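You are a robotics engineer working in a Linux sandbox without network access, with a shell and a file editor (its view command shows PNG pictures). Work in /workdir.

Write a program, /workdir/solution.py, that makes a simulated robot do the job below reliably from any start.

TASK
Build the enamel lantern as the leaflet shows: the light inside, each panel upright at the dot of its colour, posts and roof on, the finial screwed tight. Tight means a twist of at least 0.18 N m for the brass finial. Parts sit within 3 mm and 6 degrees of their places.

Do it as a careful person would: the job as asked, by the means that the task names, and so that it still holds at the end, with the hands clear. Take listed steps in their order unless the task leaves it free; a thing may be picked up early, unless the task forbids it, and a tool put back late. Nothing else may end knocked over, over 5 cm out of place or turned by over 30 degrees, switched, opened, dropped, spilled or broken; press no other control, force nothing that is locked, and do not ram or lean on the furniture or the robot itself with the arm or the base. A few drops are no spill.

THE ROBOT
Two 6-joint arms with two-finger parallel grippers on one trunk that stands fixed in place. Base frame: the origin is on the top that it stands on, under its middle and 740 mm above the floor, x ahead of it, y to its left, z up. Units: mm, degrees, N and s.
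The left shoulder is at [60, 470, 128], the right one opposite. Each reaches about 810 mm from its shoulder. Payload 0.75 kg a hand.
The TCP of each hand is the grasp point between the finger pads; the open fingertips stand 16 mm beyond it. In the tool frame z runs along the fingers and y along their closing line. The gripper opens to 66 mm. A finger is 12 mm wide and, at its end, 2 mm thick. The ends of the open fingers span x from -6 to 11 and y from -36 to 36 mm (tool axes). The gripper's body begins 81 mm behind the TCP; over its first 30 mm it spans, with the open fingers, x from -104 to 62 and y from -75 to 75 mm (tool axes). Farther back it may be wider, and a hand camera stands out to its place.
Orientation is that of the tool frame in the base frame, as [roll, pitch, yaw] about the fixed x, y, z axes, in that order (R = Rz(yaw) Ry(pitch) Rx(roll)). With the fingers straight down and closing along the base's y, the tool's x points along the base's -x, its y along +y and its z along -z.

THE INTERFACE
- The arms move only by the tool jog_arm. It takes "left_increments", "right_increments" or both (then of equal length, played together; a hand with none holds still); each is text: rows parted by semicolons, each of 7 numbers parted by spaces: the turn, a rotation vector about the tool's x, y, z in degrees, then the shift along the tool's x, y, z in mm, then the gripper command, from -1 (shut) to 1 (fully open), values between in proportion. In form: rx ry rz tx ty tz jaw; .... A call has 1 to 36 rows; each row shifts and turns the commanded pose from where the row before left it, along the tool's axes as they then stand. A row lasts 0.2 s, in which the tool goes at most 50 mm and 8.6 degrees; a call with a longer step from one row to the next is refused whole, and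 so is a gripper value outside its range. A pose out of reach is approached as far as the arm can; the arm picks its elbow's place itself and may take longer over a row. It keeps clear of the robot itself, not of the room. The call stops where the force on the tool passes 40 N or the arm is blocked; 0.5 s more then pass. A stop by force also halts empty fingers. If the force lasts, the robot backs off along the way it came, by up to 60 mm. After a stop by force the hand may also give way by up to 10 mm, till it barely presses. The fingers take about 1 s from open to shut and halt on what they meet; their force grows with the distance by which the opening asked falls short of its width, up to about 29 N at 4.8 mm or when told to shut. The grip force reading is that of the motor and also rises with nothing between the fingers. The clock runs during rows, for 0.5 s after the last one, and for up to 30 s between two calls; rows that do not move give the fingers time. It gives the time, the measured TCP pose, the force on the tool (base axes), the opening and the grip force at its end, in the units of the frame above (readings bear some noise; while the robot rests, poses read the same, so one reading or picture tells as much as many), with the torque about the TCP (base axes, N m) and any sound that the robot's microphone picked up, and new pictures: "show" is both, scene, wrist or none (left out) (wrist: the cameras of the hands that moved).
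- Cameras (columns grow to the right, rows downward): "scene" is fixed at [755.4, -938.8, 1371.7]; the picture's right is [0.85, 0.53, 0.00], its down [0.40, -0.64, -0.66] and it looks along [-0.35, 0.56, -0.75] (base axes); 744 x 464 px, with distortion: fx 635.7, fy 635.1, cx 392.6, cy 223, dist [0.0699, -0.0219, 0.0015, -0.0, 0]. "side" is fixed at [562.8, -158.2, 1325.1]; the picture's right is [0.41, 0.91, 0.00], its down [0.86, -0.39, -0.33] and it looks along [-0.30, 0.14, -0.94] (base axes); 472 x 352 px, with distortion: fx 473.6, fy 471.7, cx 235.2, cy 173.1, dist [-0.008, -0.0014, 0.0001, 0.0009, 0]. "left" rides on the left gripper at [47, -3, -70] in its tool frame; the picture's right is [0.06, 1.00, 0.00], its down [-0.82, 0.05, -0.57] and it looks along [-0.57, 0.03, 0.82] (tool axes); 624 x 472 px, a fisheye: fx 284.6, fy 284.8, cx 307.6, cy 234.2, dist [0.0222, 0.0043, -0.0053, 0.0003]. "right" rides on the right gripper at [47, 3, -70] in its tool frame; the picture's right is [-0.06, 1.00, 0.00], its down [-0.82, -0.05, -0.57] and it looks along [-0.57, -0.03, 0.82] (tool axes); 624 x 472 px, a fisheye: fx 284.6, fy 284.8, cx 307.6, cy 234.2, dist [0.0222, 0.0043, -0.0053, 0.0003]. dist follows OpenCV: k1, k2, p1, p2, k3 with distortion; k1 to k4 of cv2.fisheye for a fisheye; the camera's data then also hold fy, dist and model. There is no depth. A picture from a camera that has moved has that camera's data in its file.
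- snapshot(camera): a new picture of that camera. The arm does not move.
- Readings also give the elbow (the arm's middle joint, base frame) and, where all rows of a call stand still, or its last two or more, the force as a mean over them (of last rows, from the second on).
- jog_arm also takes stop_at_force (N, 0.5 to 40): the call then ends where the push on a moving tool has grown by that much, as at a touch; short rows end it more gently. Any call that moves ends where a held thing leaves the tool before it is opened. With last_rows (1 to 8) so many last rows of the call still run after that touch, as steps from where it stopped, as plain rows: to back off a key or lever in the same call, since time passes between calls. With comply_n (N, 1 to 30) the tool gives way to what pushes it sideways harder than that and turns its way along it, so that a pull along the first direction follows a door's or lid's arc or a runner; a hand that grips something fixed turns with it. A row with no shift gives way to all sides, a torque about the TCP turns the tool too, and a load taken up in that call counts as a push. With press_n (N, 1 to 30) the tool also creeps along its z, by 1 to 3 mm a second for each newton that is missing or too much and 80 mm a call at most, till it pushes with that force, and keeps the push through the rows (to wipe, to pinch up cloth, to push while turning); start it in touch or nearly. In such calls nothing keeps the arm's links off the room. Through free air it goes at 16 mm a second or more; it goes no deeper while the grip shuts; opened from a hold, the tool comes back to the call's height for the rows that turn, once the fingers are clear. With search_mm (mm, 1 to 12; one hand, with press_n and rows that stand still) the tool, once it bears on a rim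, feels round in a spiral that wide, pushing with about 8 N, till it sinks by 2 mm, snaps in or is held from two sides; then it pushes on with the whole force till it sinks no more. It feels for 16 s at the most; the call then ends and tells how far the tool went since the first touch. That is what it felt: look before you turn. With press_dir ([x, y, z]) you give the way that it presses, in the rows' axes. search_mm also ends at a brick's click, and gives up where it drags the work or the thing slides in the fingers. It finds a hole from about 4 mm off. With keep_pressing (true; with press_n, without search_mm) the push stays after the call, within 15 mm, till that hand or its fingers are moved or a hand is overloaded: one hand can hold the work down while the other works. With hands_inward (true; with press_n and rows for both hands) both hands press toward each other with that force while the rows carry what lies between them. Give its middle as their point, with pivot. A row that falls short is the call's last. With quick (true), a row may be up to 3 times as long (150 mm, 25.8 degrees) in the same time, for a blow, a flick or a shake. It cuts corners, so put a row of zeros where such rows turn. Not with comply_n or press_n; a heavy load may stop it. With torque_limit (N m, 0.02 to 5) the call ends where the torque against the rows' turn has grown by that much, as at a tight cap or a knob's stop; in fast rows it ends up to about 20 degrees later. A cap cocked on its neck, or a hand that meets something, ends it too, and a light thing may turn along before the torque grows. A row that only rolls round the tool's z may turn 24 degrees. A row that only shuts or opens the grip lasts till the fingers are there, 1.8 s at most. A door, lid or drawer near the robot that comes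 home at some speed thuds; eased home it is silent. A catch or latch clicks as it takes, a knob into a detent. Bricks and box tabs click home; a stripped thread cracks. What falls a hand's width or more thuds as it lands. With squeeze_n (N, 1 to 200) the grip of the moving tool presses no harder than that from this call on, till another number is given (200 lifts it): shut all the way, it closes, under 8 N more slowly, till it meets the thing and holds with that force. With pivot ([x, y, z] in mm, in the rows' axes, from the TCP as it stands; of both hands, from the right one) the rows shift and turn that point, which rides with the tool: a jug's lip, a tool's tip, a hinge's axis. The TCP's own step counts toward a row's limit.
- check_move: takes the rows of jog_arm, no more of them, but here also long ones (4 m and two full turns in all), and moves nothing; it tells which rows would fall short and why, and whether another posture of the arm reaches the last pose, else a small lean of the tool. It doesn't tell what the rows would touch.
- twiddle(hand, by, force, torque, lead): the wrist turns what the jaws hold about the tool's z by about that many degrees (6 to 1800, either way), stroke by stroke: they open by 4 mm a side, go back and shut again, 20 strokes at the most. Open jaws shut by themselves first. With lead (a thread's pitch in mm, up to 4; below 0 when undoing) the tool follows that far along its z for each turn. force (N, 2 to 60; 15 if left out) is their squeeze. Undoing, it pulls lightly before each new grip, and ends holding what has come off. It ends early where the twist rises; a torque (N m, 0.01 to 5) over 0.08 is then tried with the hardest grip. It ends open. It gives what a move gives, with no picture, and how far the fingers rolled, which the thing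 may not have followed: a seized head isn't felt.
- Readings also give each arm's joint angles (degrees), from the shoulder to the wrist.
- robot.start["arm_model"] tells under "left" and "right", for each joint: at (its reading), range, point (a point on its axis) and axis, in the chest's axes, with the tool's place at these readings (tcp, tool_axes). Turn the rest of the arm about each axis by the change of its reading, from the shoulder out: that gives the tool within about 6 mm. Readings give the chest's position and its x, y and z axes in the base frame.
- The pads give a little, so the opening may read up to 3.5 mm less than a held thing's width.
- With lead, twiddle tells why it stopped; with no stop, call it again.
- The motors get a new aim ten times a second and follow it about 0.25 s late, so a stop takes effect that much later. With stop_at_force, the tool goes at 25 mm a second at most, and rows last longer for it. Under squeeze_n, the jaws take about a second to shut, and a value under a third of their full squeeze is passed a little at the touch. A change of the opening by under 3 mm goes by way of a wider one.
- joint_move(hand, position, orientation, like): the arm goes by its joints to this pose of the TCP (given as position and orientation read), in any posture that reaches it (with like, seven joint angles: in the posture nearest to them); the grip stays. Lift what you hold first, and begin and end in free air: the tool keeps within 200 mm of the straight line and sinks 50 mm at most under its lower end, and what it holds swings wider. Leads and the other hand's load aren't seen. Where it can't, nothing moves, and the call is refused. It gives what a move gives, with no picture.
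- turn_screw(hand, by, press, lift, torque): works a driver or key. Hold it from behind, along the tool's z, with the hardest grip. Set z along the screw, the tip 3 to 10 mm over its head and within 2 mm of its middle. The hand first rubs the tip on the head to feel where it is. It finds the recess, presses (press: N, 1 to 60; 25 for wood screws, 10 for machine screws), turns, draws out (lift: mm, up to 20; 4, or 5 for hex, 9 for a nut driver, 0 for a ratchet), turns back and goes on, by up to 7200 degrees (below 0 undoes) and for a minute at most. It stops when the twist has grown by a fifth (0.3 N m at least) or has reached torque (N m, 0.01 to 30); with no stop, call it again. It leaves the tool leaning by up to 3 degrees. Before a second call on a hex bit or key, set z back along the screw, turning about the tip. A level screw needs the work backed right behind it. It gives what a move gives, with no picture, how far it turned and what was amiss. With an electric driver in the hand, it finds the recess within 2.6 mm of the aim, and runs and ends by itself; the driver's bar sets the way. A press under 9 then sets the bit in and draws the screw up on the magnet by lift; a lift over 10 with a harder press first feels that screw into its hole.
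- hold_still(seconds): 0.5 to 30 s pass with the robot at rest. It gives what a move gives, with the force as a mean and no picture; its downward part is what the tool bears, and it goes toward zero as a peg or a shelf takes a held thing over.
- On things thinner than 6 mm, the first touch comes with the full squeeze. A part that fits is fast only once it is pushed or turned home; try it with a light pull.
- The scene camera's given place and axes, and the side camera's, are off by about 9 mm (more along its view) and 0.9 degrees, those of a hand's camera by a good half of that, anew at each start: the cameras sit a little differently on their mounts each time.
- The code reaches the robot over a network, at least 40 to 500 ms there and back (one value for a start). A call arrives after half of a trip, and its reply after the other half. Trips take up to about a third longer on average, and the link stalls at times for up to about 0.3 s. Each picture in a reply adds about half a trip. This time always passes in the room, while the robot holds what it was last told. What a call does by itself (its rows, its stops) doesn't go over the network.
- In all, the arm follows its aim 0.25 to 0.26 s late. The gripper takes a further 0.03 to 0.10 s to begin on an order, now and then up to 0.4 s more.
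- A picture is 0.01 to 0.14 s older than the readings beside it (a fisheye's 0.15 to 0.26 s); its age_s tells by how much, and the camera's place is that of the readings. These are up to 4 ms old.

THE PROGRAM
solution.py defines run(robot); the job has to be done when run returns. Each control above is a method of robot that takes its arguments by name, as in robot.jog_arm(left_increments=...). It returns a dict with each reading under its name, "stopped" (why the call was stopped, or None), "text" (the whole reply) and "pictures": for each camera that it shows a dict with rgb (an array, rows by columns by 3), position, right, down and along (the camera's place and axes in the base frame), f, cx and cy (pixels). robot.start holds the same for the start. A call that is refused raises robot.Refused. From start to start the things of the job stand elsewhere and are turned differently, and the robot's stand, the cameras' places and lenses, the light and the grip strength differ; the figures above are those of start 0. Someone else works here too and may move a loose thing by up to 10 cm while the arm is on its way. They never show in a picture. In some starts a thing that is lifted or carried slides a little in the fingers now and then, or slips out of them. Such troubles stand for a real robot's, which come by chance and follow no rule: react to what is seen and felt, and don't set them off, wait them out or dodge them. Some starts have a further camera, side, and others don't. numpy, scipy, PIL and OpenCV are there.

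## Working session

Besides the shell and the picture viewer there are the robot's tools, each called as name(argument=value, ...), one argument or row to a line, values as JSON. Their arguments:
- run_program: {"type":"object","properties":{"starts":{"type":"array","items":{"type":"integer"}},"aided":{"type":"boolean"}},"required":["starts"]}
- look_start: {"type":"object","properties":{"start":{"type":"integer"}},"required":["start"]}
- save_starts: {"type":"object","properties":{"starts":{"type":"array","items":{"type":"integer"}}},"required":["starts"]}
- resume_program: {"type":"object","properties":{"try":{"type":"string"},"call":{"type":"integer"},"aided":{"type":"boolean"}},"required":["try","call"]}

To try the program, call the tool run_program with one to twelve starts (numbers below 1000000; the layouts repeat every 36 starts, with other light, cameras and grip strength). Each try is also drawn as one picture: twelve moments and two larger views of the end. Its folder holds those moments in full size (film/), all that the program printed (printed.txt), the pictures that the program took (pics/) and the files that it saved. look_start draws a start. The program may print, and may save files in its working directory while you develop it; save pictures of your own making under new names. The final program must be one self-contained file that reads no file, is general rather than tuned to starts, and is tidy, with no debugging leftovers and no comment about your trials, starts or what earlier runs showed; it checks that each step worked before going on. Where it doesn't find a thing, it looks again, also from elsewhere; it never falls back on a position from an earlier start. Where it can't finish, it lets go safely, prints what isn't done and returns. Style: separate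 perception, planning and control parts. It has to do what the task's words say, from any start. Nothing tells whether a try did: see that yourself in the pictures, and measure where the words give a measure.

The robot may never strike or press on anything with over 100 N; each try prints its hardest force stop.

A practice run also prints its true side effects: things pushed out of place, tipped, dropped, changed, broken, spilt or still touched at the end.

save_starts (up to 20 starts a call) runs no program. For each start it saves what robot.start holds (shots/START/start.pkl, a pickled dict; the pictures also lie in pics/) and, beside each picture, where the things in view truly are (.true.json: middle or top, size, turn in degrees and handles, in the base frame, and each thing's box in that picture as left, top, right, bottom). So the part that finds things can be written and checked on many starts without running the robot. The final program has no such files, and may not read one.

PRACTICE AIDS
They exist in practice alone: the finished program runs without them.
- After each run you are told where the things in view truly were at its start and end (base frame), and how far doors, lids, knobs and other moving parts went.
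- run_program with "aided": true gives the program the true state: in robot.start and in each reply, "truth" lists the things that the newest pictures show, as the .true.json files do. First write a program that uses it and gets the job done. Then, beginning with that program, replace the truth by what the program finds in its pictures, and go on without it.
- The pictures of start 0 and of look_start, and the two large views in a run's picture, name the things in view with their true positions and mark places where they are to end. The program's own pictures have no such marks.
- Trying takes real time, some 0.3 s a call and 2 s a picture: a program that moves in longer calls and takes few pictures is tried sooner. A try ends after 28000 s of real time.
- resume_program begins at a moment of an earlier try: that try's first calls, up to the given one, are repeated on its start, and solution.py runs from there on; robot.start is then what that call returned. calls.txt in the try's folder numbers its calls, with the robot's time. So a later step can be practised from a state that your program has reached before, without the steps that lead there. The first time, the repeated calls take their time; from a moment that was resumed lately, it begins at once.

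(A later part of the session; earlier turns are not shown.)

```bash
cd /workdir; cat src/30* src/40*
```

```text
# ----------------------------------------------------------------------------------------------
# Models of the kit
# ----------------------------------------------------------------------------------------------

class Edges(namedtuple("Edges", "points along outward tint")):
    """Samples of a thing's edges.  The mix of red, green and blue in tint falls off outward; a tint
    of zeros stands for any change of colour."""

    @classmethod
    def of(cls, points, along, outward, tint):
        return cls(*(np.broadcast_to(np.asarray(a, float), np.shape(points))
                     for a in (points, along, outward, tint)))

    @classmethod
    def line(cls, a, b, outward, tint, count):
        points = np.linspace(a, b, 2 * count + 1)[1::2]
        return cls.of(points, unit(np.subtract(b, a)), outward, tint)

    @classmethod
    def circle(cls, centre, radius, tint, count, outward=1):
        spokes = heading(np.arange(count) * 360 / count)
        return cls.of(np.add(centre, radius * spokes), np.cross(Z, spokes), outward * spokes, tint)

    @classmethod
    def join(cls, pieces):
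        return cls(*map(np.vstack, zip(*pieces)))

    def turned(self, rotation):
        return Edges(self.points @ rotation.T, self.along @ rotation.T, self.outward @ rotation.T, self.tint)

    def where(self, keep):
        return Edges(*(a[keep] for a in self))


ANY = (0, 0, 0)
BRIGHT = (0.7, 0.7, 0)
DARK = (-0.58, -0.58, -0.58)
GOLDEN = (0.6, 0.35, -0.72)
RED = (0.7, -0.7, 0)


class Fingers:
    """Both fingers as their own camera sees them."""

    def __init__(self, opening):
        self.corners = {name: np.add(at, opening / 2 * Y) for name, at in FINGER.items()}

    def edges(self, eye):
        one = Edges.join([Edges.line(self.corners[a], self.corners[b], outward, DARK, count)
                          for a, b, outward, count in (("heel", "far tip", -Y, 18),
                                                       ("far tip", "near tip", Z - Y, 5),
                                                       ("nail", "back", X + Y, 18),
                                                       ("window 1", "window 2", -X, 6),
                                                       ("window 3", "window 4", Z, 6))])
        return Edges.join([one, one.turned(np.diag([1, -1, 1]))])

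    def outlines(self):
        corners = [self.corners[name] for name in ("heel", "far tip", "near tip", "nail", "back")]
        inner = corners[1][1]
        corners += [(x, inner + y, z) for x, y, z in
                    ((27, 10, -42), (27, 34, -42), (22, 34, -70), (-20, 34, -75), (-26, 7, -75))]
        one = np.vstack([np.linspace(a, b, 8) for a, b in zip(corners, np.roll(corners, -1, 0))])
        return one, one * [1, -1, 1]


class Base:
    """The base, with its frame on the table and x toward a corner."""
    name = "base"
    PLATE, RAIL_TOP, PIN_TOP, ROD_TOP = 18.0, 29.0, 53.0, 187.0
    SLOT, DOT, PIN = 57.15, 71.74, 66.0
    SIDES = np.arange(30, 390, 60)
    CORNERS = np.arange(0, 360, 60)
    plate = Solid.cylinder(92, 0, 18)
    rod = Solid.cylinder(4, 0, ROD_TOP)

    def __init__(self, with_rod=True):
        self.with_rod, self.middle = with_rod, self.RAIL_TOP * Z
        side = [Edges.circle((self.DOT, 0, self.PLATE), 5.35, ANY, 12),
                Edges.line((79.7, -40, self.PLATE), (79.7, 40, self.PLATE), X, ANY, 12)]
        side += [Edges.line((x, -20, self.RAIL_TOP), (x, 20, self.RAIL_TOP), way * X, BRIGHT, 10)
                 for x, way in ((50.77, -1), (53.56, 1), (60.74, -1), (63.56, 1))]
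        corner = [Edges.circle((self.PIN, 0, self.RAIL_TOP), 8.04, BRIGHT, 20),
                  Edges.circle((self.PIN, 0, self.PIN_TOP), 2.15, BRIGHT, 8)]
        sector = Edges.join([Edges.join(side).turned(turn(30 * Z)), *corner])
        self.all_edges = Edges.join([sector.turned(turn(a * Z)) for a in self.CORNERS])
        self.pins = [Solid.cylinder(3.3, 0, self.PIN_TOP, at) for at in self.PIN * heading(self.CORNERS)]
        self.solids = [self.plate, Solid.cylinder(72, 0, self.RAIL_TOP), self.rod, *self.pins]
        self.marks = [("gleam", 1, self.hexagon((52.2, 62.1), self.RAIL_TOP)),
                      ("gleam", -1, self.hexagon((42, 57.15, 70), self.RAIL_TOP)),
                      ("brass", 0.3, self.hexagon((52.2, 62.1), self.RAIL_TOP)),
                      ("grey", 0.3, self.hexagon((30, 42, 75), self.PLATE))]

    def hexagon(self, apothems, height):
        return np.array([turn(a * Z) @ (x, y, height) for a in self.SIDES for x in apothems
                         for y in np.linspace(-0.5 * x, 0.5 * x, 5)])

    def edges(self, eye):
        low = self.all_edges.where(~self.rod.hides(eye, self.all_edges.points))
        return Edges.join([low, self.rod_edges(eye)]) if self.with_rod else low

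    def rod_edges(self, eye):
        across = unit(np.cross(Z, eye))
        cap = Edges.circle(self.ROD_TOP * Z, 3.1, ANY, 36)
        return Edges.join([cap.where(cap.outward @ eye < 0),
                           *(Edges.line(3.65 * side + 110 * Z, 3.65 * side + 184 * Z, side, GOLDEN, 18)
                             for side in (across, -across))])


# ----------------------------------------------------------------------------------------------
# Perception
# ----------------------------------------------------------------------------------------------

def sample(image, pixels):
    """The image's values at pixels given as an array of rows by columns by 2."""
    return cv2.remap(image, pixels.astype(np.float32), None, cv2.INTER_LINEAR, borderMode=cv2.BORDER_REPLICATE)


def ramp(values, zero, one):
    return np.clip((values - zero) / (one - zero), 0, 1)


def hue_within(hue, low, high, soft):
    return ramp(abs(wrapped(hue - (low + high) / 2)), (high - low) / 2 + soft, (high - low) / 2)


# How much a pixel looks like each material, from its hue, saturation and value.
COLOURS = {
    "brass": lambda h, s, v: hue_within(h, 30, 62, 8) * ramp(s, 0.3, 0.5) * ramp(v, 0.15, 0.3),
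    "gleam": lambda h, s, v: ramp(v - cv2.GaussianBlur(v, (0, 0), 3), -0.02, 0.12),
    "grey": lambda h, s, v: np.maximum(ramp(s, 0.22, 0.12), ramp(v, 0.3, 0.2)),
}


class View:
    """A hand camera's picture and where it was taken."""

    def __init__(self, arm, joints, opening, picture):
        self.arm, self.joints, self.opening = arm, joints, opening
        self.rgb = np.asarray(picture["rgb"], np.uint8)
        self.focal = np.array([picture["f"], picture["fy"]])
        self.centre = np.array([picture["cx"], picture["cy"]])
        self.distortion = np.r_[np.asarray(picture["dist"])[::-1], 1]
        self.colours = {}
        self.refresh()

    def refresh(self):
        """Takes over the arm's present calibration."""
        self.tool = self.arm.pose(self.joints)
        self.camera = self.tool @ self.arm.mount
        self.eye = self.camera[:3, 3]
        blind = np.ones(self.rgb.shape[:2], np.uint8)
        cv2.circle(blind, tuple(map(int, self.centre)), int(1.14 * self.focal[0]), 0, -1)
        blind[[0, -1]] = blind[:, [0, -1]] = 1
        for outline in Fingers(self.opening).outlines():
            cv2.fillPoly(blind, [np.round(self.project(carry(self.tool, outline))).astype(np.int32)], 1)
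        self.clear = 1 - cv2.dilate(blind, np.ones((9, 9))).astype(np.float32)

    def project(self, points):
        seen = (points - self.eye) @ self.camera[:3, :3]
        radius = np.hypot(seen[..., 0], seen[..., 1]) + 1e-9
        angle = np.minimum(np.arctan2(radius, seen[..., 2]), 1.7)
        scale = angle * np.polyval(self.distortion, angle * angle) / radius
        return seen[..., :2] * scale[..., None] * self.focal + self.centre

    def shows(self, points, blockers=()):
        """Which points are in the picture and hidden neither by a finger nor by these solids."""
        shown = sample(self.clear, self.project(points)[None])[0] > 0.5
        for solid in blockers:
            shown &= ~solid.hides(self.eye, points)
        return shown

    def colour(self, name):
        if name not in self.colours:
            smooth = cv2.GaussianBlur(self.rgb.astype(np.float32) / 255, (0, 0), 0.7)
            hsv = cv2.split(cv2.cvtColor(smooth, cv2.COLOR_RGB2HSV))
            self.colours[name] = COLOURS[name](*hsv).astype(np.float32)
        return self.colours[name]

    def normals(self, edges, pose):
        """The edges' pixels, and the outward normals there."""
        pixels = self.project(carry(pose, edges.points))
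        along = unit(self.project(carry(pose, edges.points + 0.05 * edges.along)) - pixels)
        outward = self.project(carry(pose, edges.points + 0.05 * edges.outward)) - pixels
        normals = along[:, ::-1] * [-1, 1]
        return pixels, normals * np.where((normals * outward).sum(1) < 0, -1, 1)[:, None]

    def find_edges(self, pixels, normals, tint, reach):
        """Seeks an edge along each normal: how far off it lies in pixels, and its contrast."""
        step, span = 0.25, 3
        offsets = np.arange(-reach - 1, reach + 1.01, step)
        across = normals[:, None, ::-1] * [-1, 1]
        line = pixels[:, None] + offsets[:, None] * normals[:, None]
        image = self.rgb.astype(np.float32)
        profile = sum(cv2.remap(image, (line + k * across).astype(np.float32), None, cv2.INTER_CUBIC,
                                borderMode=cv2.BORDER_REPLICATE) for k in (-1, 0, 1)) / 3
        drop, offsets = profile[:, :-2 * span] - profile[:, 2 * span:], offsets[span:-span]
        drop = np.where(tint.any(1)[:, None], (drop * tint[:, None]).sum(2), norm(drop, axis=2))
        middle = drop[:, 1:-1]
        peaks = np.where((middle >= drop[:, :-2]) & (middle > drop[:, 2:]), middle, 0)
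        best = (peaks * np.exp(-0.5 * (offsets[1:-1] / (0.8 * reach)) ** 2)).argmax(1)
        rows = np.arange(len(best))
        before, at, after = (drop[rows, best + k] for k in range(3))
        fine = np.clip(0.5 * (before - after) / np.minimum(before - 2 * at + after, -1e-6), -1, 1)
        return offsets[best + 1] + step * fine, peaks[rows, best]


# share: the part of the edges in view that were found where the pose puts them; count: how many
# were found; information: the inverse covariance of the pose's twist about the pivot.
Fit = namedtuple("Fit", "pose share count information")
FINE, WIDE = (3, 2, 1.5, 1.5), (7, 5, 4, 3, 2, 1.5, 1.5)


def fit_edges(shape, guess, views, spread, reaches=WIDE, blockers=(), pivot=None, prior=None, masked=True):
    """Moves a shape from the guess till its edges lie on those in the views.

    The pose is expected to differ from the prior (else the guess) by a twist of about `spread`, in
    the frame `pivot` (else its own)."""
    prior = guess if prior is None else prior
    pivot = prior if pivot is None else pivot
    inner = inv(pivot) @ prior
    state = twist(inv(pivot) @ guess @ inv(inner))
    information = stiffness = np.diag(1 / np.square(spread))
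    noise = 0.5 if len(views) == 1 else 1.0
    errors, sought = np.zeros(0), 0
    for reach in reaches:
        pose = pivot @ motion(state) @ inner
        matches, sought = [], 0
        for view in views:
            edges = shape.edges(carry(inv(pose), view.eye))
            if masked and len(edges.points):
                edges = edges.where(view.shows(carry(pose, edges.points), blockers))
            if len(edges.points):
                pixels, normals = view.normals(edges, pose)
                offsets, contrast = view.find_edges(pixels, normals, edges.tint, reach)
                good = contrast > 9
                sought += len(good)
                matches.append((view, edges.points[good], (pixels + offsets[:, None] * normals)[good],
                                normals[good], ramp(contrast[good], 0, 35)))
        if not sum(len(match[1]) for match in matches):
            return Fit(pose, 0.0, 0, stiffness)

        def misses(six):
            moved = pivot @ motion(six) @ inner
            return np.concatenate([((v.project(carry(moved, points)) - pixels) * normals).sum(1)
                                   for v, points, pixels, normals, _ in matches])

        trust = np.concatenate([match[4] for match in matches])
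        errors = misses(state)
        slopes = np.array([(misses(state + 0.01 * axis) - errors) / 0.01 for axis in np.eye(6)]).T
        step = np.zeros(6)
        for scale in (0.6, 0.4, 0.3, 0.25, 0.25):
            weights = trust / (1 + ((errors + slopes @ step) / (2 * noise * scale * reach)) ** 2) / noise ** 2
            information = slopes.T @ (weights[:, None] * slopes) + stiffness
            step = -np.linalg.solve(information, slopes.T @ (weights * errors) + stiffness @ state)
        state, errors = state + step, errors + slopes @ step
    count = int((abs(errors) < 1.5 * noise).sum())
    return Fit(pivot @ motion(state) @ inner, count / max(sought, 1), count, information)


def search(shape, views, stances, low, high, step=2.5, known=(), count=4, apart=10):
    """The best places of a shape between two corners (x, y), as a list of (score, pose).

    Each stance is a pose at x = y = 0.  The shape's marks are (colour, weight, points); the
    outlines of the known solids are left out of the pictures."""
    margin = int(max(norm(carry(stance, points)[:, :2], axis=1).max()
                     for stance in stances for _, _, points in shape.marks) / step) + 2
    xs, ys = (np.arange(a - margin * step, b + (margin + 1) * step, step) for a, b in zip(low, high))
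    cells = np.stack(np.meshgrid(xs, ys, [0.0], indexing="ij"), -1)[:, :, 0]
    size = len(xs) - 2 * margin, len(ys) - 2 * margin
    masks = [uncovered(view, known) for view in views]
    names = sorted({name for name, _, _ in shape.marks})
    layers = {}

    def layer(level):
        if level not in layers:
            pixels = [view.project(cells + level * step * Z) for view in views]
            seen = [sample(mask, p) for mask, p in zip(masks, pixels)]
            total = np.maximum(sum(seen), 1)
            layers[level] = {name: sum(s * sample(view.colour(name), p)
                                       for view, p, s in zip(views, pixels, seen)) / total for name in names}
        return layers[level]

    best, which = np.full(size, -np.inf), np.zeros(size, int)
    for index, stance in enumerate(stances):
        score = np.zeros(size, np.float32)
        for name, weight, points in shape.marks:
            places = np.round(carry(stance, points) / step).astype(int) + [margin, margin, 0]
            score += weight / len(places) * sum(layer(k)[name][i:i + size[0], j:j + size[1]] for i, j, k in places)
        which[score > best] = index
        best = np.maximum(best, score)
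    cells, found = cells[margin:-margin, margin:-margin], []
    while len(found) < count and best.max() > 0:
        at = np.unravel_index(best.argmax(), size)
        found.append((best[at], shifted(stances[which[at]], cells[at])))
        best[norm(cells - cells[at], axis=2) < apart] = 0
    return found


def polish(shape, pose, views, spread, known=()):
    """Shakes a pose, less and less, toward where the shape's marks score best: (score, pose)."""
    masks = [uncovered(view, known) for view in views]
    pivot = pose @ frame(position=shape.middle)
    chance = np.random.default_rng(0)
    centre, width = np.zeros(6), np.array(spread, float)
    for _ in range(10):
        trials = chance.normal(centre, width, (160, 6))
        turns = Rotation.from_rotvec(trials[:, :3], degrees=True).as_matrix()
        scores = -0.004 * ((trials / spread) ** 2).sum(1)
        for name, weight, points in shape.marks:
            moved = carry(pivot, (points - shape.middle) @ turns.transpose(0, 2, 1) + trials[:, None, 3:])
            pixels = [view.project(moved) for view in views]
            seen = [sample(mask, p) for mask, p in zip(masks, pixels)]
            shown = sum(s * sample(view.colour(name), p) for view, p, s in zip(views, pixels, seen))
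            scores += weight * (shown / np.maximum(sum(seen), 1)).mean(1)
        best = np.argsort(scores)[-16:]
        centre, width = trials[best].mean(0), 0.35 * width + 0.75 * trials[best].std(0)
    return scores[best].mean(), pivot @ motion(centre) @ frame(position=-shape.middle)


def uncovered(view, solids):
    """The part of a view that shows neither the fingers nor these solids."""
    mask = view.clear.copy()
    for solid in solids:
        hull = cv2.convexHull(np.round(view.project(solid.outline())).astype(np.int32))
        cv2.fillConvexPoly(mask, hull, 0)
        cv2.polylines(mask, [hull], True, 0, 3)
    return mask


def sight_mount(view):
    """The camera's place on the hand, as the outline of the fingers in this view tells it."""
    fingers = Fingers(view.opening)
    edges = fingers.edges(None)
    shade = cv2.GaussianBlur(np.log(view.rgb.astype(np.float32).mean(2) + 15), (0, 0), 1.5)
    normals = view.normals(edges, view.tool)[1]
    offset = np.zeros(3)
    for step, steps in ((2.0, (7, 7, 13)), (0.6, (3, 3, 4))):
        lattice = np.array(list(itertools.product(*(range(-n, n + 1) for n in steps))))
        trials = offset + step * lattice @ view.arm.mount[:3, :3].T
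        pixels = view.project(carry(view.tool, edges.points + trials[:, None]))
        rise = sample(shade, pixels + 2 * normals) - sample(shade, pixels - 2 * normals)
        offset = trials[np.clip(rise, -1, 1).mean(1).argmax()]
    pivot = shifted(view.camera, view.tool[:3, :3] @ offset)
    found = fit_edges(fingers, view.tool @ frame(position=offset), [view], [0.3] * 3 + [3] * 3,
                      pivot=pivot, masked=False)
    return found._replace(pose=inv(found.pose) @ view.camera)


def calibrate_mount(arm, views):
    """Sets the camera's place on the hand from those views that show the fingers well."""
    fits = [sight_mount(view) for view in views]
    good = [twist(inv(arm.mount) @ fit.pose) for fit in fits if fit.share > 0.6]
    if not good:
        raise Trouble(f"the {arm.side} camera does not show its fingers clearly")
    arm.mount = arm.mount @ motion(np.median(good, 0))
    for view in views:
        view.refresh()


def calibrate_arms(arms, views, fits):
    """Sets the arms' errors so that all views show one base standing on the table.

    Returns that base's pose and how far each view is from it, in standard deviations."""
    mounts = [arm.mount for arm in arms]
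    base = levelled(fits[0].pose)
    base[2, 3] = 0
    for floor in (0.7, 0.09, 0.09):
        seen = [inv(view.camera) @ nearest_turn(fit.pose, base, 60) for view, fit in zip(views, fits)]
        noise = np.diag(np.square([floor, floor, 0.06, 0.3, 0.3, 0.35]))
        whitening = [inv(np.linalg.cholesky(inv(fit.information) + noise)) for fit in fits]
        base, errors = adjust_arms(arms, mounts, base, list(zip(views, seen, whitening)))
        for view in views:
            view.refresh()
        fits = [fit_edges(Base(), base, [view], [1, 1, 1, 3, 3, 3]) for view in views]
    return base, errors


def adjust_arms(arms, mounts, base, sightings):
    """The least-squares step of calibrate_arms."""
    spread = np.array([1.5, 0.7, 0.5, 2.5, 1.2, 4, 4, 4, 3, 0.15, 0.15, 0.15, 0.5, 0.5, 0.8])

    def apply(values):
        for arm, mount, own in zip(arms, mounts, values[3:].reshape(len(arms), -1) * spread):
            arm.offsets, arm.shift, arm.mount = own[:6], own[6:9], mount @ motion(own[9:])
        return base @ motion([0, 0, *values[:3], 0])

    def misses(values):
        moved = apply(values)
        return np.array([whitening @ twist(inv(view.arm.pose(view.joints) @ view.arm.mount @ pose) @ moved)
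                         for view, pose, whitening in sightings])

    values = np.zeros(3 + len(arms) * len(spread))
    for loss in ("linear", "soft_l1", "cauchy"):
        values = least_squares(lambda v: np.r_[misses(v).ravel(), v[3:]], values, loss=loss, f_scale=2.5,
                               max_nfev=8).x
    errors = norm(misses(values), axis=1)
    return apply(values), errors


def spot_base(view, around, span):
    """Seeks the bare base within a span of a point, with an arm not yet calibrated: a fit, or None."""
    base = Base(with_rod=False)
    stances = [shifted(spun(yaw), z * Z) for yaw in range(0, 60, 4) for z in (-15, 0, 15)]
    for _, pose in search(base, [view], stances, around[:2] - span, around[:2] + span, 2.0, count=5):
        pose = polish(base, pose, [view], [4, 4, 2, 3, 3, 6])[1]
        fit = fit_edges(base, pose, [view], [4, 4, 4, 10, 10, 10], (4, 3, 3, 2, 2, 1.5, 1.5))
        if fit.share > 0.7 and fit.count > 150:
            return fit
    return None


def nearest_turn(pose, to, period):
    """The pose, turned about its z axis by whole periods to lie as near as can be to another."""
    apart = bearing((inv(pose) @ to)[:3, 0])
    return pose @ spun(apart - wrapped(apart, period))
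```

```bash
cd /workdir; cat src/50* src/60* src/70*; cat dev/hooks.py dev/ld.py dev/shapes0.py dev/ed.py
```

```text
# ----------------------------------------------------------------------------------------------
# Planning
# ----------------------------------------------------------------------------------------------

ROW_SHIFT, ROW_TURN = 42.0, 11.0  # the most that the tool goes in one row
TRANSIT_MARGIN = 16.0


def gaps(balls, solids):
    """Each ball's distance from the nearest solid, up to 50 mm."""
    least = np.full(len(balls), 50.0)
    low, high = balls[:, :3].min(0) - 90, balls[:, :3].max(0) + 90
    for solid in solids:
        middle = solid.pose[:3, 3]
        if norm(np.clip(middle, low, high) - middle) < norm(solid.half):
            least = np.minimum(least, solid.distance(balls[:, :3]) - balls[:, 3])
    return least


def carry_balls(pose, balls):
    return np.c_[carry(pose, balls[:, :3]), balls[:, 3]]


def link_balls(arm, joints):
    corner, elbow, wrist, _ = arm.links(joints + arm.offsets)
    return np.vstack([(*corner, 34), ball_row((*elbow, 42), (*wrist, 36), 7)])


def straight(arm, start, pose, count):
    """Readings at so many even steps of the tool's straight way to a pose; None if out of range."""
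    first = arm.pose(start)
    swing = twist(inv(first) @ pose)[:3]
    path = [arm.joints(frame(first[:3, :3] @ turn(swing * part), first[:3, 3] * (1 - part) + pose[:3, 3] * part),
                       spare=-4) for part in np.linspace(0, 1, count + 1)[1:]]
    return None if any(joints is None for joints in path) else [start, *path]


def rows_needed(arm, a, b):
    poses = [arm.drawn_pose(joints) for joints in np.linspace(a, b, 4)]
    steps = np.array([twist(inv(p) @ q) for p, q in zip(poses, poses[1:])])
    return 3 * max(norm(steps[:, :3], axis=1).max() / ROW_TURN, norm(steps[:, 3:], axis=1).max() / ROW_SHIFT)


class Router:
    """Finds ways for an arm among solids, with its fingers at an opening and a load in them."""

    def __init__(self, arm, solids, opening, load=np.zeros((0, 4))):
        self.arm, self.solids = arm, solids
        self.balls = np.vstack([finger_balls(opening), BODY_BALLS, load])

    def clearance(self, *postures):
        balls = [b for joints in postures for b in (carry_balls(self.arm.pose(joints), self.balls),
                                                    link_balls(self.arm, joints))]
        return gaps(np.vstack(balls), self.solids).min()

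    def column(self, joints):
        """The readings on the way straight up from here, as far as that is free."""
        column, least = [joints], min(self.clearance(joints) - 2.5, TRANSIT_MARGIN)
        for height in range(12, 300, 12):
            above = self.arm.joints(shifted(self.arm.pose(joints), height * Z), spare=-4)
            if above is None or self.clearance(above) < least:
                break
            column.append(above)
        return column

    def is_free(self, a, b, margin):
        count = int(3.5 * rows_needed(self.arm, a, b)) + 2
        postures = np.linspace(a, b, count)
        return all(self.clearance(*postures[k::4]) > margin for k in range(min(4, count)))

    def route(self, start, goal):
        """The legs of a short free way, each a list of readings."""
        for margin in (TRANSIT_MARGIN, TRANSIT_MARGIN / 2):
            if self.is_free(start, goal, margin):
                return [[start, goal]]
            legs = self.detour(self.column(start), self.column(goal), margin)
            if legs:
                return legs
        raise Trouble(f"there is no free way for the {self.arm.side} arm")

    def detour(self, up, down, margin):
        """Up one column, across by way of at most two further points, and down the other."""
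        def exits(column):
            free = [k for k, joints in enumerate(column) if self.clearance(joints) > margin + 1]
            return sorted({*free[:1], *free[1::3], *free[-1:]})

        rises, falls = exits(up), exits(down)
        if not rises or not falls:
            return None
        nodes = [up[k] for k in rises] + [down[k] for k in falls] + self.waypoints(up[0], down[0], margin)
        size, first = len(nodes), len(rises)
        places = np.array([self.arm.drawn_pose(joints)[:3, 3] for joints in nodes])
        cost = 3 + np.hypot(norm(places[:, None] - places, axis=2) / ROW_SHIFT,
                            norm(np.array(nodes)[:, None] - nodes, axis=2) / ROW_TURN / 2)
        enter, leave = np.full(size, np.inf), np.full(size, np.inf)
        enter[:first], leave[first:first + len(falls)] = 0.3 * np.array(rises), 0.3 * np.array(falls)
        tested = set()
        while len(tested) < 400:
            totals, steps = enter, []
            for _ in range(3):
                options = totals[:, None] + np.where(np.eye(size), 0, cost)
                steps.append(options.argmin(0))
                totals = options.min(0)
            if np.isinf((totals + leave).min()):
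                break
            way = [int((totals + leave).argmin())]
            for step in reversed(steps):
                way.insert(0, int(step[way[0]]))
            hops = [(a, b) for a, b in zip(way, way[1:]) if a != b]
            for a, b in set(hops) - tested:
                tested.add((a, b))
                if not self.is_free(nodes[a], nodes[b], margin):
                    cost[a, b] = np.inf
            if all(np.isfinite(cost[hop]) for hop in hops):
                legs = [up[:rises[way[0]] + 1], *([nodes[a], nodes[b]] for a, b in hops),
                        down[falls[way[-1] - first]::-1]]
                return [leg for leg in legs if len(leg) > 1]
        return None

    def waypoints(self, start, goal, margin):
        points = []
        for part, up, angle in itertools.product((0.3, 0.7), (0, 70, 150), (None, 0, 90, 180, 270)):
            offset = up * Z + (0 if angle is None else 100 * heading(angle))
            joints = self.arm.joints(shifted(self.arm.pose(start + part * (goal - start)), offset))
            if joints is not None and self.clearance(joints) > margin + 4:
                points.append(joints)
        return points


def look_pose(arm, target, rotation, distance, above=12):
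    """The tool's pose that shows the target so many degrees above the picture's middle."""
    ray = rotation @ arm.mount[:3, :3] @ turn(above * X) @ Z
    return frame(rotation, target - distance * ray - rotation @ arm.mount[:3, 3])


def look_options(router, target, distance, leans=(-15, 5, 25), rolls=(-20, 0, 20)):
    """Readings at which the camera sees the target from that far."""
    options = []
    for yaw, lean, roll in itertools.product(range(-180, 180, 30), leans, rolls):
        joints = router.arm.joints(look_pose(router.arm, target, tool_rotation(yaw, lean, roll), distance), 4)
        if joints is not None and abs(joints[5]) < 125 and router.clearance(joints) > TRANSIT_MARGIN + 4:
            options.append(joints)
    return options


def spread_out(options, features, count):
    """So many options whose features lie far apart, the first option among them."""
    features = np.array(features)
    chosen = [0]
    while len(chosen) < min(count, len(options)):
        chosen.append(int(norm(features[:, None] - features[chosen], axis=2).min(1).argmax()))
    return [options[k] for k in chosen]


def tour(start, postures):
    """The postures in the order that takes the least turning."""
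    return min(itertools.permutations(postures),
               key=lambda order: abs(np.diff([start, *order], axis=0)).max(1).sum())


# ----------------------------------------------------------------------------------------------
# Control
# ----------------------------------------------------------------------------------------------

# How far each joint trails its command because of friction.
PLAY = np.array([0.4, 0.8, 0.45, 0.25, 0.3, 0.4])


class Hand:
    """Drives one arm through lists of joint readings, making up for the joints' friction."""

    def __init__(self, robot, side):
        self.robot, self.side = robot, side
        self.arm = Arm(side, robot.start)
        self.read(robot.start)
        self.aim = self.joints  # the readings that the present command should lead to
        self.slack = np.zeros(6)  # which way each joint trails, from -1 to 1
        self.asked_opening = FULL_OPENING

    def read(self, reply):
        self.reply = reply
        self.joints = self.arm.drawn_joints(self.arm.read_pose(reply))
        self.opening = reply[self.side + "_opening"]

    @property
    def pose(self):
        return self.arm.pose(self.joints)

    def view(self):
        """The picture that came with the last reply."""
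        return View(self.arm, self.joints, self.opening, self.reply["pictures"][self.side])

    def rows(self, path):
        rows, before = [], self.arm.drawn_pose(self.aim + PLAY * self.slack)
        for joints in path:
            self.slack = np.clip(self.slack + (joints - self.aim) / 0.08, -1, 1)
            self.aim = joints
            pose = self.arm.drawn_pose(joints + PLAY * self.slack)
            rows.append(np.r_[twist(inv(before) @ pose), self.asked_opening / FULL_OPENING * 2 - 1])
            before = pose
        return np.array(rows)

    def play(self, path, touching=False, look=False, **options):
        """Goes through the readings, one a row.  A move in free air corrects the aim by its outcome."""
        rows = self.rows([*path, *[path[-1]] * 5] if look else path)
        if norm(rows[:, :3], axis=1).max() > 8.5 or norm(rows[:, 3:6], axis=1).max() > 49:
            options["quick"] = True
        for first in range(0, len(rows), 36):
            if look and first + 36 >= len(rows):
                options["show"] = "wrist"
            text = ";".join(" ".join(f"{value:.4f}" for value in row) for row in rows[first:first + 36])
            self.read(self.robot.jog_arm(**{self.side + "_increments": text}, **options))
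            if self.reply["stopped"]:
                self.aim, self.slack = self.joints, np.zeros(6)
                raise Trouble(f"the {self.side} arm stopped: {self.reply['stopped']}")
        if not touching:
            self.aim = self.joints
        return self.view() if look else None

    def paced(self, leg, speed=1.0):
        """Rows along a leg that begin and end gently."""
        leg = np.array(leg)
        length = sum(rows_needed(self.arm, a, b) for a, b in zip(leg, leg[1:])) / speed
        count = int(np.ceil(length + min(2, 2 * np.sqrt(length))))
        pace = np.minimum(np.minimum(np.arange(count) + 1, count - np.arange(count)), 3)
        at = np.cumsum(pace) / pace.sum() * (len(leg) - 1)
        return list(np.array([np.interp(at, np.arange(len(leg)), column) for column in leg.T]).T)

    def travel(self, router, goal, speed=1.0, look=False):
        legs = router.route(self.joints, goal)
        return self.play([joints for leg in legs for joints in self.paced(leg, speed)] or [goal], look=look)

    def set_opening(self, opening):
        self.asked_opening = opening
        self.play([self.aim], touching=True)


# ----------------------------------------------------------------------------------------------
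# The job
# ----------------------------------------------------------------------------------------------

UNSEEN = Solid.box((-100, -420, 0), (400, 420, 195))  # where things may stand before they are found


class Job:
    def __init__(self, robot):
        self.hands = {side: Hand(robot, side) for side in ("right", "left")}
        self.base = Base()
        self.base_pose = None

    def router(self, hand):
        return Router(hand.arm, [TABLE, *FIXTURES, UNSEEN], FULL_OPENING)

    def park(self, hand):
        pose = frame(tool_rotation(60 * hand.arm.sign), (300, -430 * hand.arm.sign, 260))
        hand.travel(self.router(hand), hand.arm.joints(pose))

    def glimpse_base(self, hand):
        """Finds the base roughly; the view that shows it, and its pose there."""
        router = self.router(hand)
        for target in ((230, 0, 20), (170, 60, 20), (280, -60, 20), (170, -60, 20), (280, 60, 20)):
            options = look_options(router, np.array(target, float), 330, leans=(0, 15))
            view = hand.travel(router, min(options, key=lambda q: abs(q - hand.joints).max()), look=True)
            fit = spot_base(view, np.array(target), 150)
            if fit:
                return view, fit.pose
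        raise Trouble("the base is nowhere to be seen")

    def sight_base(self, hand, views):
        """Looks at the base from several sides; also sets the camera's mount."""
        first, pose = self.glimpse_base(hand)
        router = self.router(hand)
        options = [first.joints] + look_options(router, np.r_[pose[:2, 3], 20], 325)
        postures = spread_out(options, np.array(options) * [3, 1, 1, 1.5, 1, 0.5], 6)[1:]
        seen = [first] + [hand.travel(router, joints, look=True) for joints in tour(hand.joints, postures)]
        calibrate_mount(hand.arm, views + seen)
        fits = [spot_base(view, pose[:3, 3], 70) for view in seen]
        return [(view, fit) for view, fit in zip(seen, fits) if fit]

    def calibrate(self):
        starts = {side: [hand.view()] for side, hand in self.hands.items()}
        for side, hand in self.hands.items():
            calibrate_mount(hand.arm, starts[side])
        self.park(self.hands["left"])
        found = []
        for side, hand in self.hands.items():
            found += self.sight_base(hand, starts[side])
            if side == "right":
                self.park(hand)
        self.base_pose, errors = calibrate_arms([hand.arm for hand in self.hands.values()], *zip(*found))
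        return errors


def run(robot):
    Job(robot).calibrate()
# ---------------- development hooks
import pickle as _pk, time as _tm, traceback as _tb, sys as _sys, os as _os
np.set_printoptions(precision=2, suppress=True, linewidth=220)
_S = dict(n=0, calls=0, t=0, truth=None)
def log(*a):
    with open('log.txt', 'a') as f: print(f"[{_S['calls']} t{_S['t']:.0f} v{_S['n']-1}]", *a, file=f)
class _Spy:
    def __init__(s, r): s._r = r; s.start = r.start; s.Refused = r.Refused
    def __getstate__(s): return {}
    def __getattr__(s, k):
        if k.startswith('_'): raise AttributeError(k)
        f = getattr(s._r, k)
        def g(**kw):
            r = f(**kw); _S['calls'] += 1; _S['t'] = r.get('t', _S['t'])
            if r.get('truth'): _S['truth'] = r['truth']
            with open('replies.txt', 'a') as o: print(_S['calls'], k, {a: b for a, b in kw.items() if 'incr' not in a}, r['text'].replace('\n', ' | '), file=o)
            if r.get('stopped'): log('STOPPED', r['stopped'])
            return r
        return g
_view = Hand.view
def _v(self):
    v = _view(self); v.n = _S['n']; _S['n'] += 1
    _os.makedirs('v', exist_ok=True)
    a = self.arm
    _pk.dump(dict(side=self.side, joints=self.joints, opening=self.opening, pic=self.reply['pictures'][self.side], truth=self.reply.get('truth'),
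                  cal=(a.offsets, a.shift, a.mount), t=_S['t']), open(f'v/{v.n}.pkl', 'wb'))
    return v
Hand.view = _v
def save_cal(job):
    _pk.dump({s: (h.arm.offsets, h.arm.shift, h.arm.mount) for s, h in job.hands.items()} | {'base': job.base_pose}, open('cal.pkl', 'wb'))
from sol import *
import sol,pickle,glob,time
np.set_printoptions(precision=2,suppress=True,linewidth=200)
D0=pickle.load(open('/workdir/shots/0/start.pkl','rb'))
def rundir(r):
    return r if r.startswith('/') else '/workdir/runs/'+r
def load(r,idx=None,final=True):
    r=rundir(r);n=len(glob.glob(r+'/v/*.pkl'));out={}
    cal=pickle.load(open(r+'/cal.pkl','rb')) if final else None
    for i in (range(n) if idx is None else idx):
        d=pickle.load(open(f'{r}/v/{i%n}.pkl','rb'));a=Arm(d["side"],D0)
        a.offsets,a.shift,a.mount=cal[d['side']] if final else d['cal']
        v=View(a,d['joints'],d['opening'],d['pic']);v.truth=d['truth'];v.n=i;v.extra=d;out[i]=v
    return out,(cal['base'] if final else None)
def ortho(v,z,low,high,res=2):
    xs=np.arange(high[0],low[0],-res);ys=np.arange(high[1],low[1],-res)
    P=np.stack(np.meshgrid(xs,ys,[z],indexing='ij'),-1)[:,:,0]*1.
    uv=v.project(P);return (sample(v.rgb,uv)*sample(v.clear,uv)[...,None]).astype(np.uint8)
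def draw(v,pts=(),box=None,s=1,gamma=.75,label=None,r=14):
    im=v.rgb
    if box is None: box=(0,0,im.shape[1],im.shape[0])
    M=np.array([[s,0,-box[0]*s],[0,s,-box[1]*s]],float)
    c=cv2.warpAffine(im,M,(int(round(box[2]*s)),int(round(box[3]*s))),flags=cv2.INTER_CUBIC);c=(255*(c/255.)**gamma).astype(np.uint8)
    for P,col in pts:
        if len(P):
          for q in (v.project(np.asarray(P,float).reshape(-1,3))-box[:2])*s:
            if np.all(abs(q)<5000): cv2.circle(c,(int(q[0]*16),int(q[1]*16)),r,col,-1,cv2.LINE_AA,4)
    cv2.putText(c,str(getattr(v,'n','') if label is None else label),(3,14),0,.5,(255,255,0),1)
    return c
def zoom(v,centre,radius,pts=(),size=330,**k):
    u=v.project(np.array(centre,float));h=radius/norm(v.eye-centre)*290
    return draw(v,pts,(u[0]-h,u[1]-h,2*h,2*h),size/(2*h),**k)
def show(ims,cols=3):
    h=max(i.shape[0] for i in ims);w=max(i.shape[1] for i in ims);S=np.zeros((h*((len(ims)+cols-1)//cols),w*cols,3),np.uint8)
    for k,i in enumerate(ims): S[k//cols*h:k//cols*h+i.shape[0],k%cols*w:k%cols*w+i.shape[1]]=i
    cv2.imwrite('/workdir/pics/m.png',S[...,::-1])
def E(shape,pose,v): return carry(pose,shape.edges(carry(inv(pose),v.eye)).points)
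from ld import *
class Lathe:
    def __init__(self, profile, tint, rings=()):
        self.profile, self.tint, self.rings = np.array(profile, float), tint, rings
    def edges(self, eye):
        radii, heights = self.profile.T
        runs = np.diff(self.profile, axis=0)
        normals = unit(runs[:, ::-1] * [1, -1])
        spokes = heading(bearing(eye) + np.arange(0, 360, 9))
        pieces = []
        def facing(normal, radius, height):
            return normal[0] * (spokes @ eye - radius) + normal[1] * (eye[2] - height) > 0
        def rim(radius, height, outward, tint):
            return Edges.of(radius * spokes + height * Z, np.cross(Z, spokes), outward[0] * spokes + outward[1] * Z, tint)
        for k, normal in enumerate(normals):
            cosine = (normal @ self.profile[k] - normal[1] * eye[2]) / (normal[0] * norm(eye[:2]) + 1e-9)
            if abs(cosine) < 1:
                for spoke in heading(bearing(eye) + np.degrees(np.arccos(cosine)) * np.array([-1, 1])):
                    a, b = (radii[j] * spoke + heights[j] * Z for j in (k, k + 1))
                    pieces.append(Edges.line(a, b, normal[0] * spoke + normal[1] * Z, self.tint, int(norm(runs[k]) / 3) + 1))
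            if k and runs[k] @ normals[k - 1] < 0:
                folds = facing(normal, *self.profile[k]) != facing(normals[k - 1], *self.profile[k])
                pieces.append(rim(*self.profile[k], normal + normals[k - 1], self.tint).where(folds))
        outline = Edges.join(pieces)
        line = outline.points[:, None] + np.arange(-30, 31, 2)[:, None] * unit(outline.points - eye)[:, None]
        depth = np.interp(line[..., 2], heights, radii, 0, 0) - norm(line[..., :2], axis=2)
        pieces = [outline.where(depth.max(1) < 0.6)]
        for radius, height, normal, outward, tint in self.rings:
            pieces.append(rim(radius, height, outward, tint).where(facing(normal, radius + 0.15 * normal[0] * norm(eye), height)))
        return Edges.join(pieces)
class Panel:
    def __init__(self, g, plain=False): self.g=g; self.plain=plain
    def edges(self, eye):
        w,t,h,fw,fh,y=self.g
        half, middle = np.array([w, t, h/2]), h/2*Z
        faces = [(k, s) for k in range(3) for s in (-1, 1)]
        front = {(k, s): s * (eye - middle)[k] > half[k] for k, s in faces}
        pieces = []
        for (i, s), (j, t) in itertools.combinations(faces, 2):
            if i != j and front[i, s] != front[j, t]:
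                outward, along = s * np.eye(3)[i] + t * np.eye(3)[j], np.eye(3)[3 - i - j] * half
                at = middle + outward * half
                pieces.append(Edges.line(at - along, at + along, outward, GOLDEN, int(norm(along) / 2) + 2))
        if abs(eye[1]) > 0.12 * norm(eye - middle) and not self.plain:
            inner = middle + np.sign(eye[1]) * y * Y
            for outward, along in ((fw*X, fh*Z), (-fw*X, fh*Z), (fh*Z, fw*X), (-fh*Z, fw*X)):
                pieces.append(Edges.line(inner + outward - along, inner + outward + along, -outward, GOLDEN, int(norm(along) / 2)))
        return Edges.join(pieces)
class Roof:
    def __init__(s,g): s.g=g
    def edges(s,eye):
        g=s.g;rib=np.c_[[90,72,54,36,22],np.zeros(5),g[:5]];pieces=[]
        for a in range(0,360,60):
            R=turn(a*Z);P=rib@R.T;e=eye
            for p,q in zip(P,P[1:]):
                side=unit(np.cross(q-p,eye-p))
                if (eye-p)@np.cross(q-p,R@Y)*-1>0.1*norm(eye-p)*norm(q-p):
                  for w in(-1,1): pieces.append(Edges.line(p+w*g[5]*side,q+w*g[5]*side,w*side,GOLDEN,4))
            R=turn((a+30)*Z);far=(eye@R[:,0])<g[6]
            if far and eye[2]>0.45*norm(eye): pieces.append(Edges.line((g[6],-40,g[7]),(g[6],40,g[7]),X,(-1,0,0),12).turned(R))
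            elif not far: pieces.append(Edges.line((g[6],-40,g[12]),(g[6],40,g[12]),X,(0,.7,.7),12).turned(R))
        pieces+=[Edges.circle((0,0,g[9]),g[8],ANY,30),Edges.circle((0,0,g[9]),g[10],BRIGHT,12,-1)]
        c=Edges.circle((0,0,g[11]),g[8],GOLDEN,30);pieces.append(c.where(c.outward@unit(eye*[1,1,0])>.5))
        return Edges.join(pieces)
def learn(make,g,sg,cases,spread,rounds=(4,3,2.5,2,2,1.5,1.5)):
    """cases: list of [pose, views]; free pose per view tied to the case pose"""
    g=np.array(g,float);g0=g.copy();n=len(g)
    for c in cases: c[0]=fit_edges(make(g),c[0],c[1],spread,(12,9,7,5,4,3,2)).pose
    items=[[c[0],v,c] for c in cases for v in c[1]]
    for reach in rounds:
        H=np.diag(1/np.square(sg));b=-H@(g-g0);tot=[]
        for it in items:
            v=it[1];f=fit_edges(make(g),it[0],[v],[1,1,1,1,1,1],(reach,reach),prior=it[2][0]);it[0]=P=f.pose;eye=carry(inv(P),v.eye)
            e=make(g).edges(eye);px,nr=v.normals(e,P);d,c=v.find_edges(px,nr,e.tint,reach);ok=(c>9)&v.shows(carry(P,e.points))
            J=[]
            for k in range(n):
                e2=make(g+1e-4*np.eye(n)[k]).edges(eye)
                J.append(((v.project(carry(P,e2.points))-px)*nr).sum(1)/1e-4 if len(e2.points)==len(px) else 0*d)
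            J+=[((v.project(carry(P@motion(1e-3*a),e.points))-px)*nr).sum(1)/1e-3 for a in np.eye(6)]
            J=np.array(J).T[ok];d=d[ok];w=1/(1+(d/(.3*reach))**2)/.25;A=J.T@(w[:,None]*J);r=J.T@(w*d);A[n:,n:]+=np.eye(6)*9;r[n:]-=9*twist(inv(it[2][0])@P)
            K=A[:n,n:]@inv(A[n:,n:]);H+=A[:n,:n]-K@A[n:,:n];b+=r[:n]-K@r[n:];tot.append(f.share)
        g=g+np.linalg.solve(H,b)
        for c in cases: c[0]=fit_edges(make(g),c[0],c[1],spread,(3,2,2)).pose
    print(g.round(2).tolist(),np.round(tot,2));print([(twist(c[0]).round(1).tolist()) for c in cases])
    return g,items
def sub(f,a,b,n=1):
    f='/workdir/'+f if not f.startswith('/') else f
    s=open(f).read();assert a in s,(f,a);assert n==0 or s.count(a)==n,(f,a,s.count(a));open(f,'w').write(s.replace(a,b))
def between(f,a,b,new):
    """replace from marker a up to (not including) marker b"""
    f='/workdir/'+f;s=open(f).read();i=s.index(a);j=s.index(b,i+1) if b else len(s);open(f,'w').write(s[:i]+new+s[j:])
```

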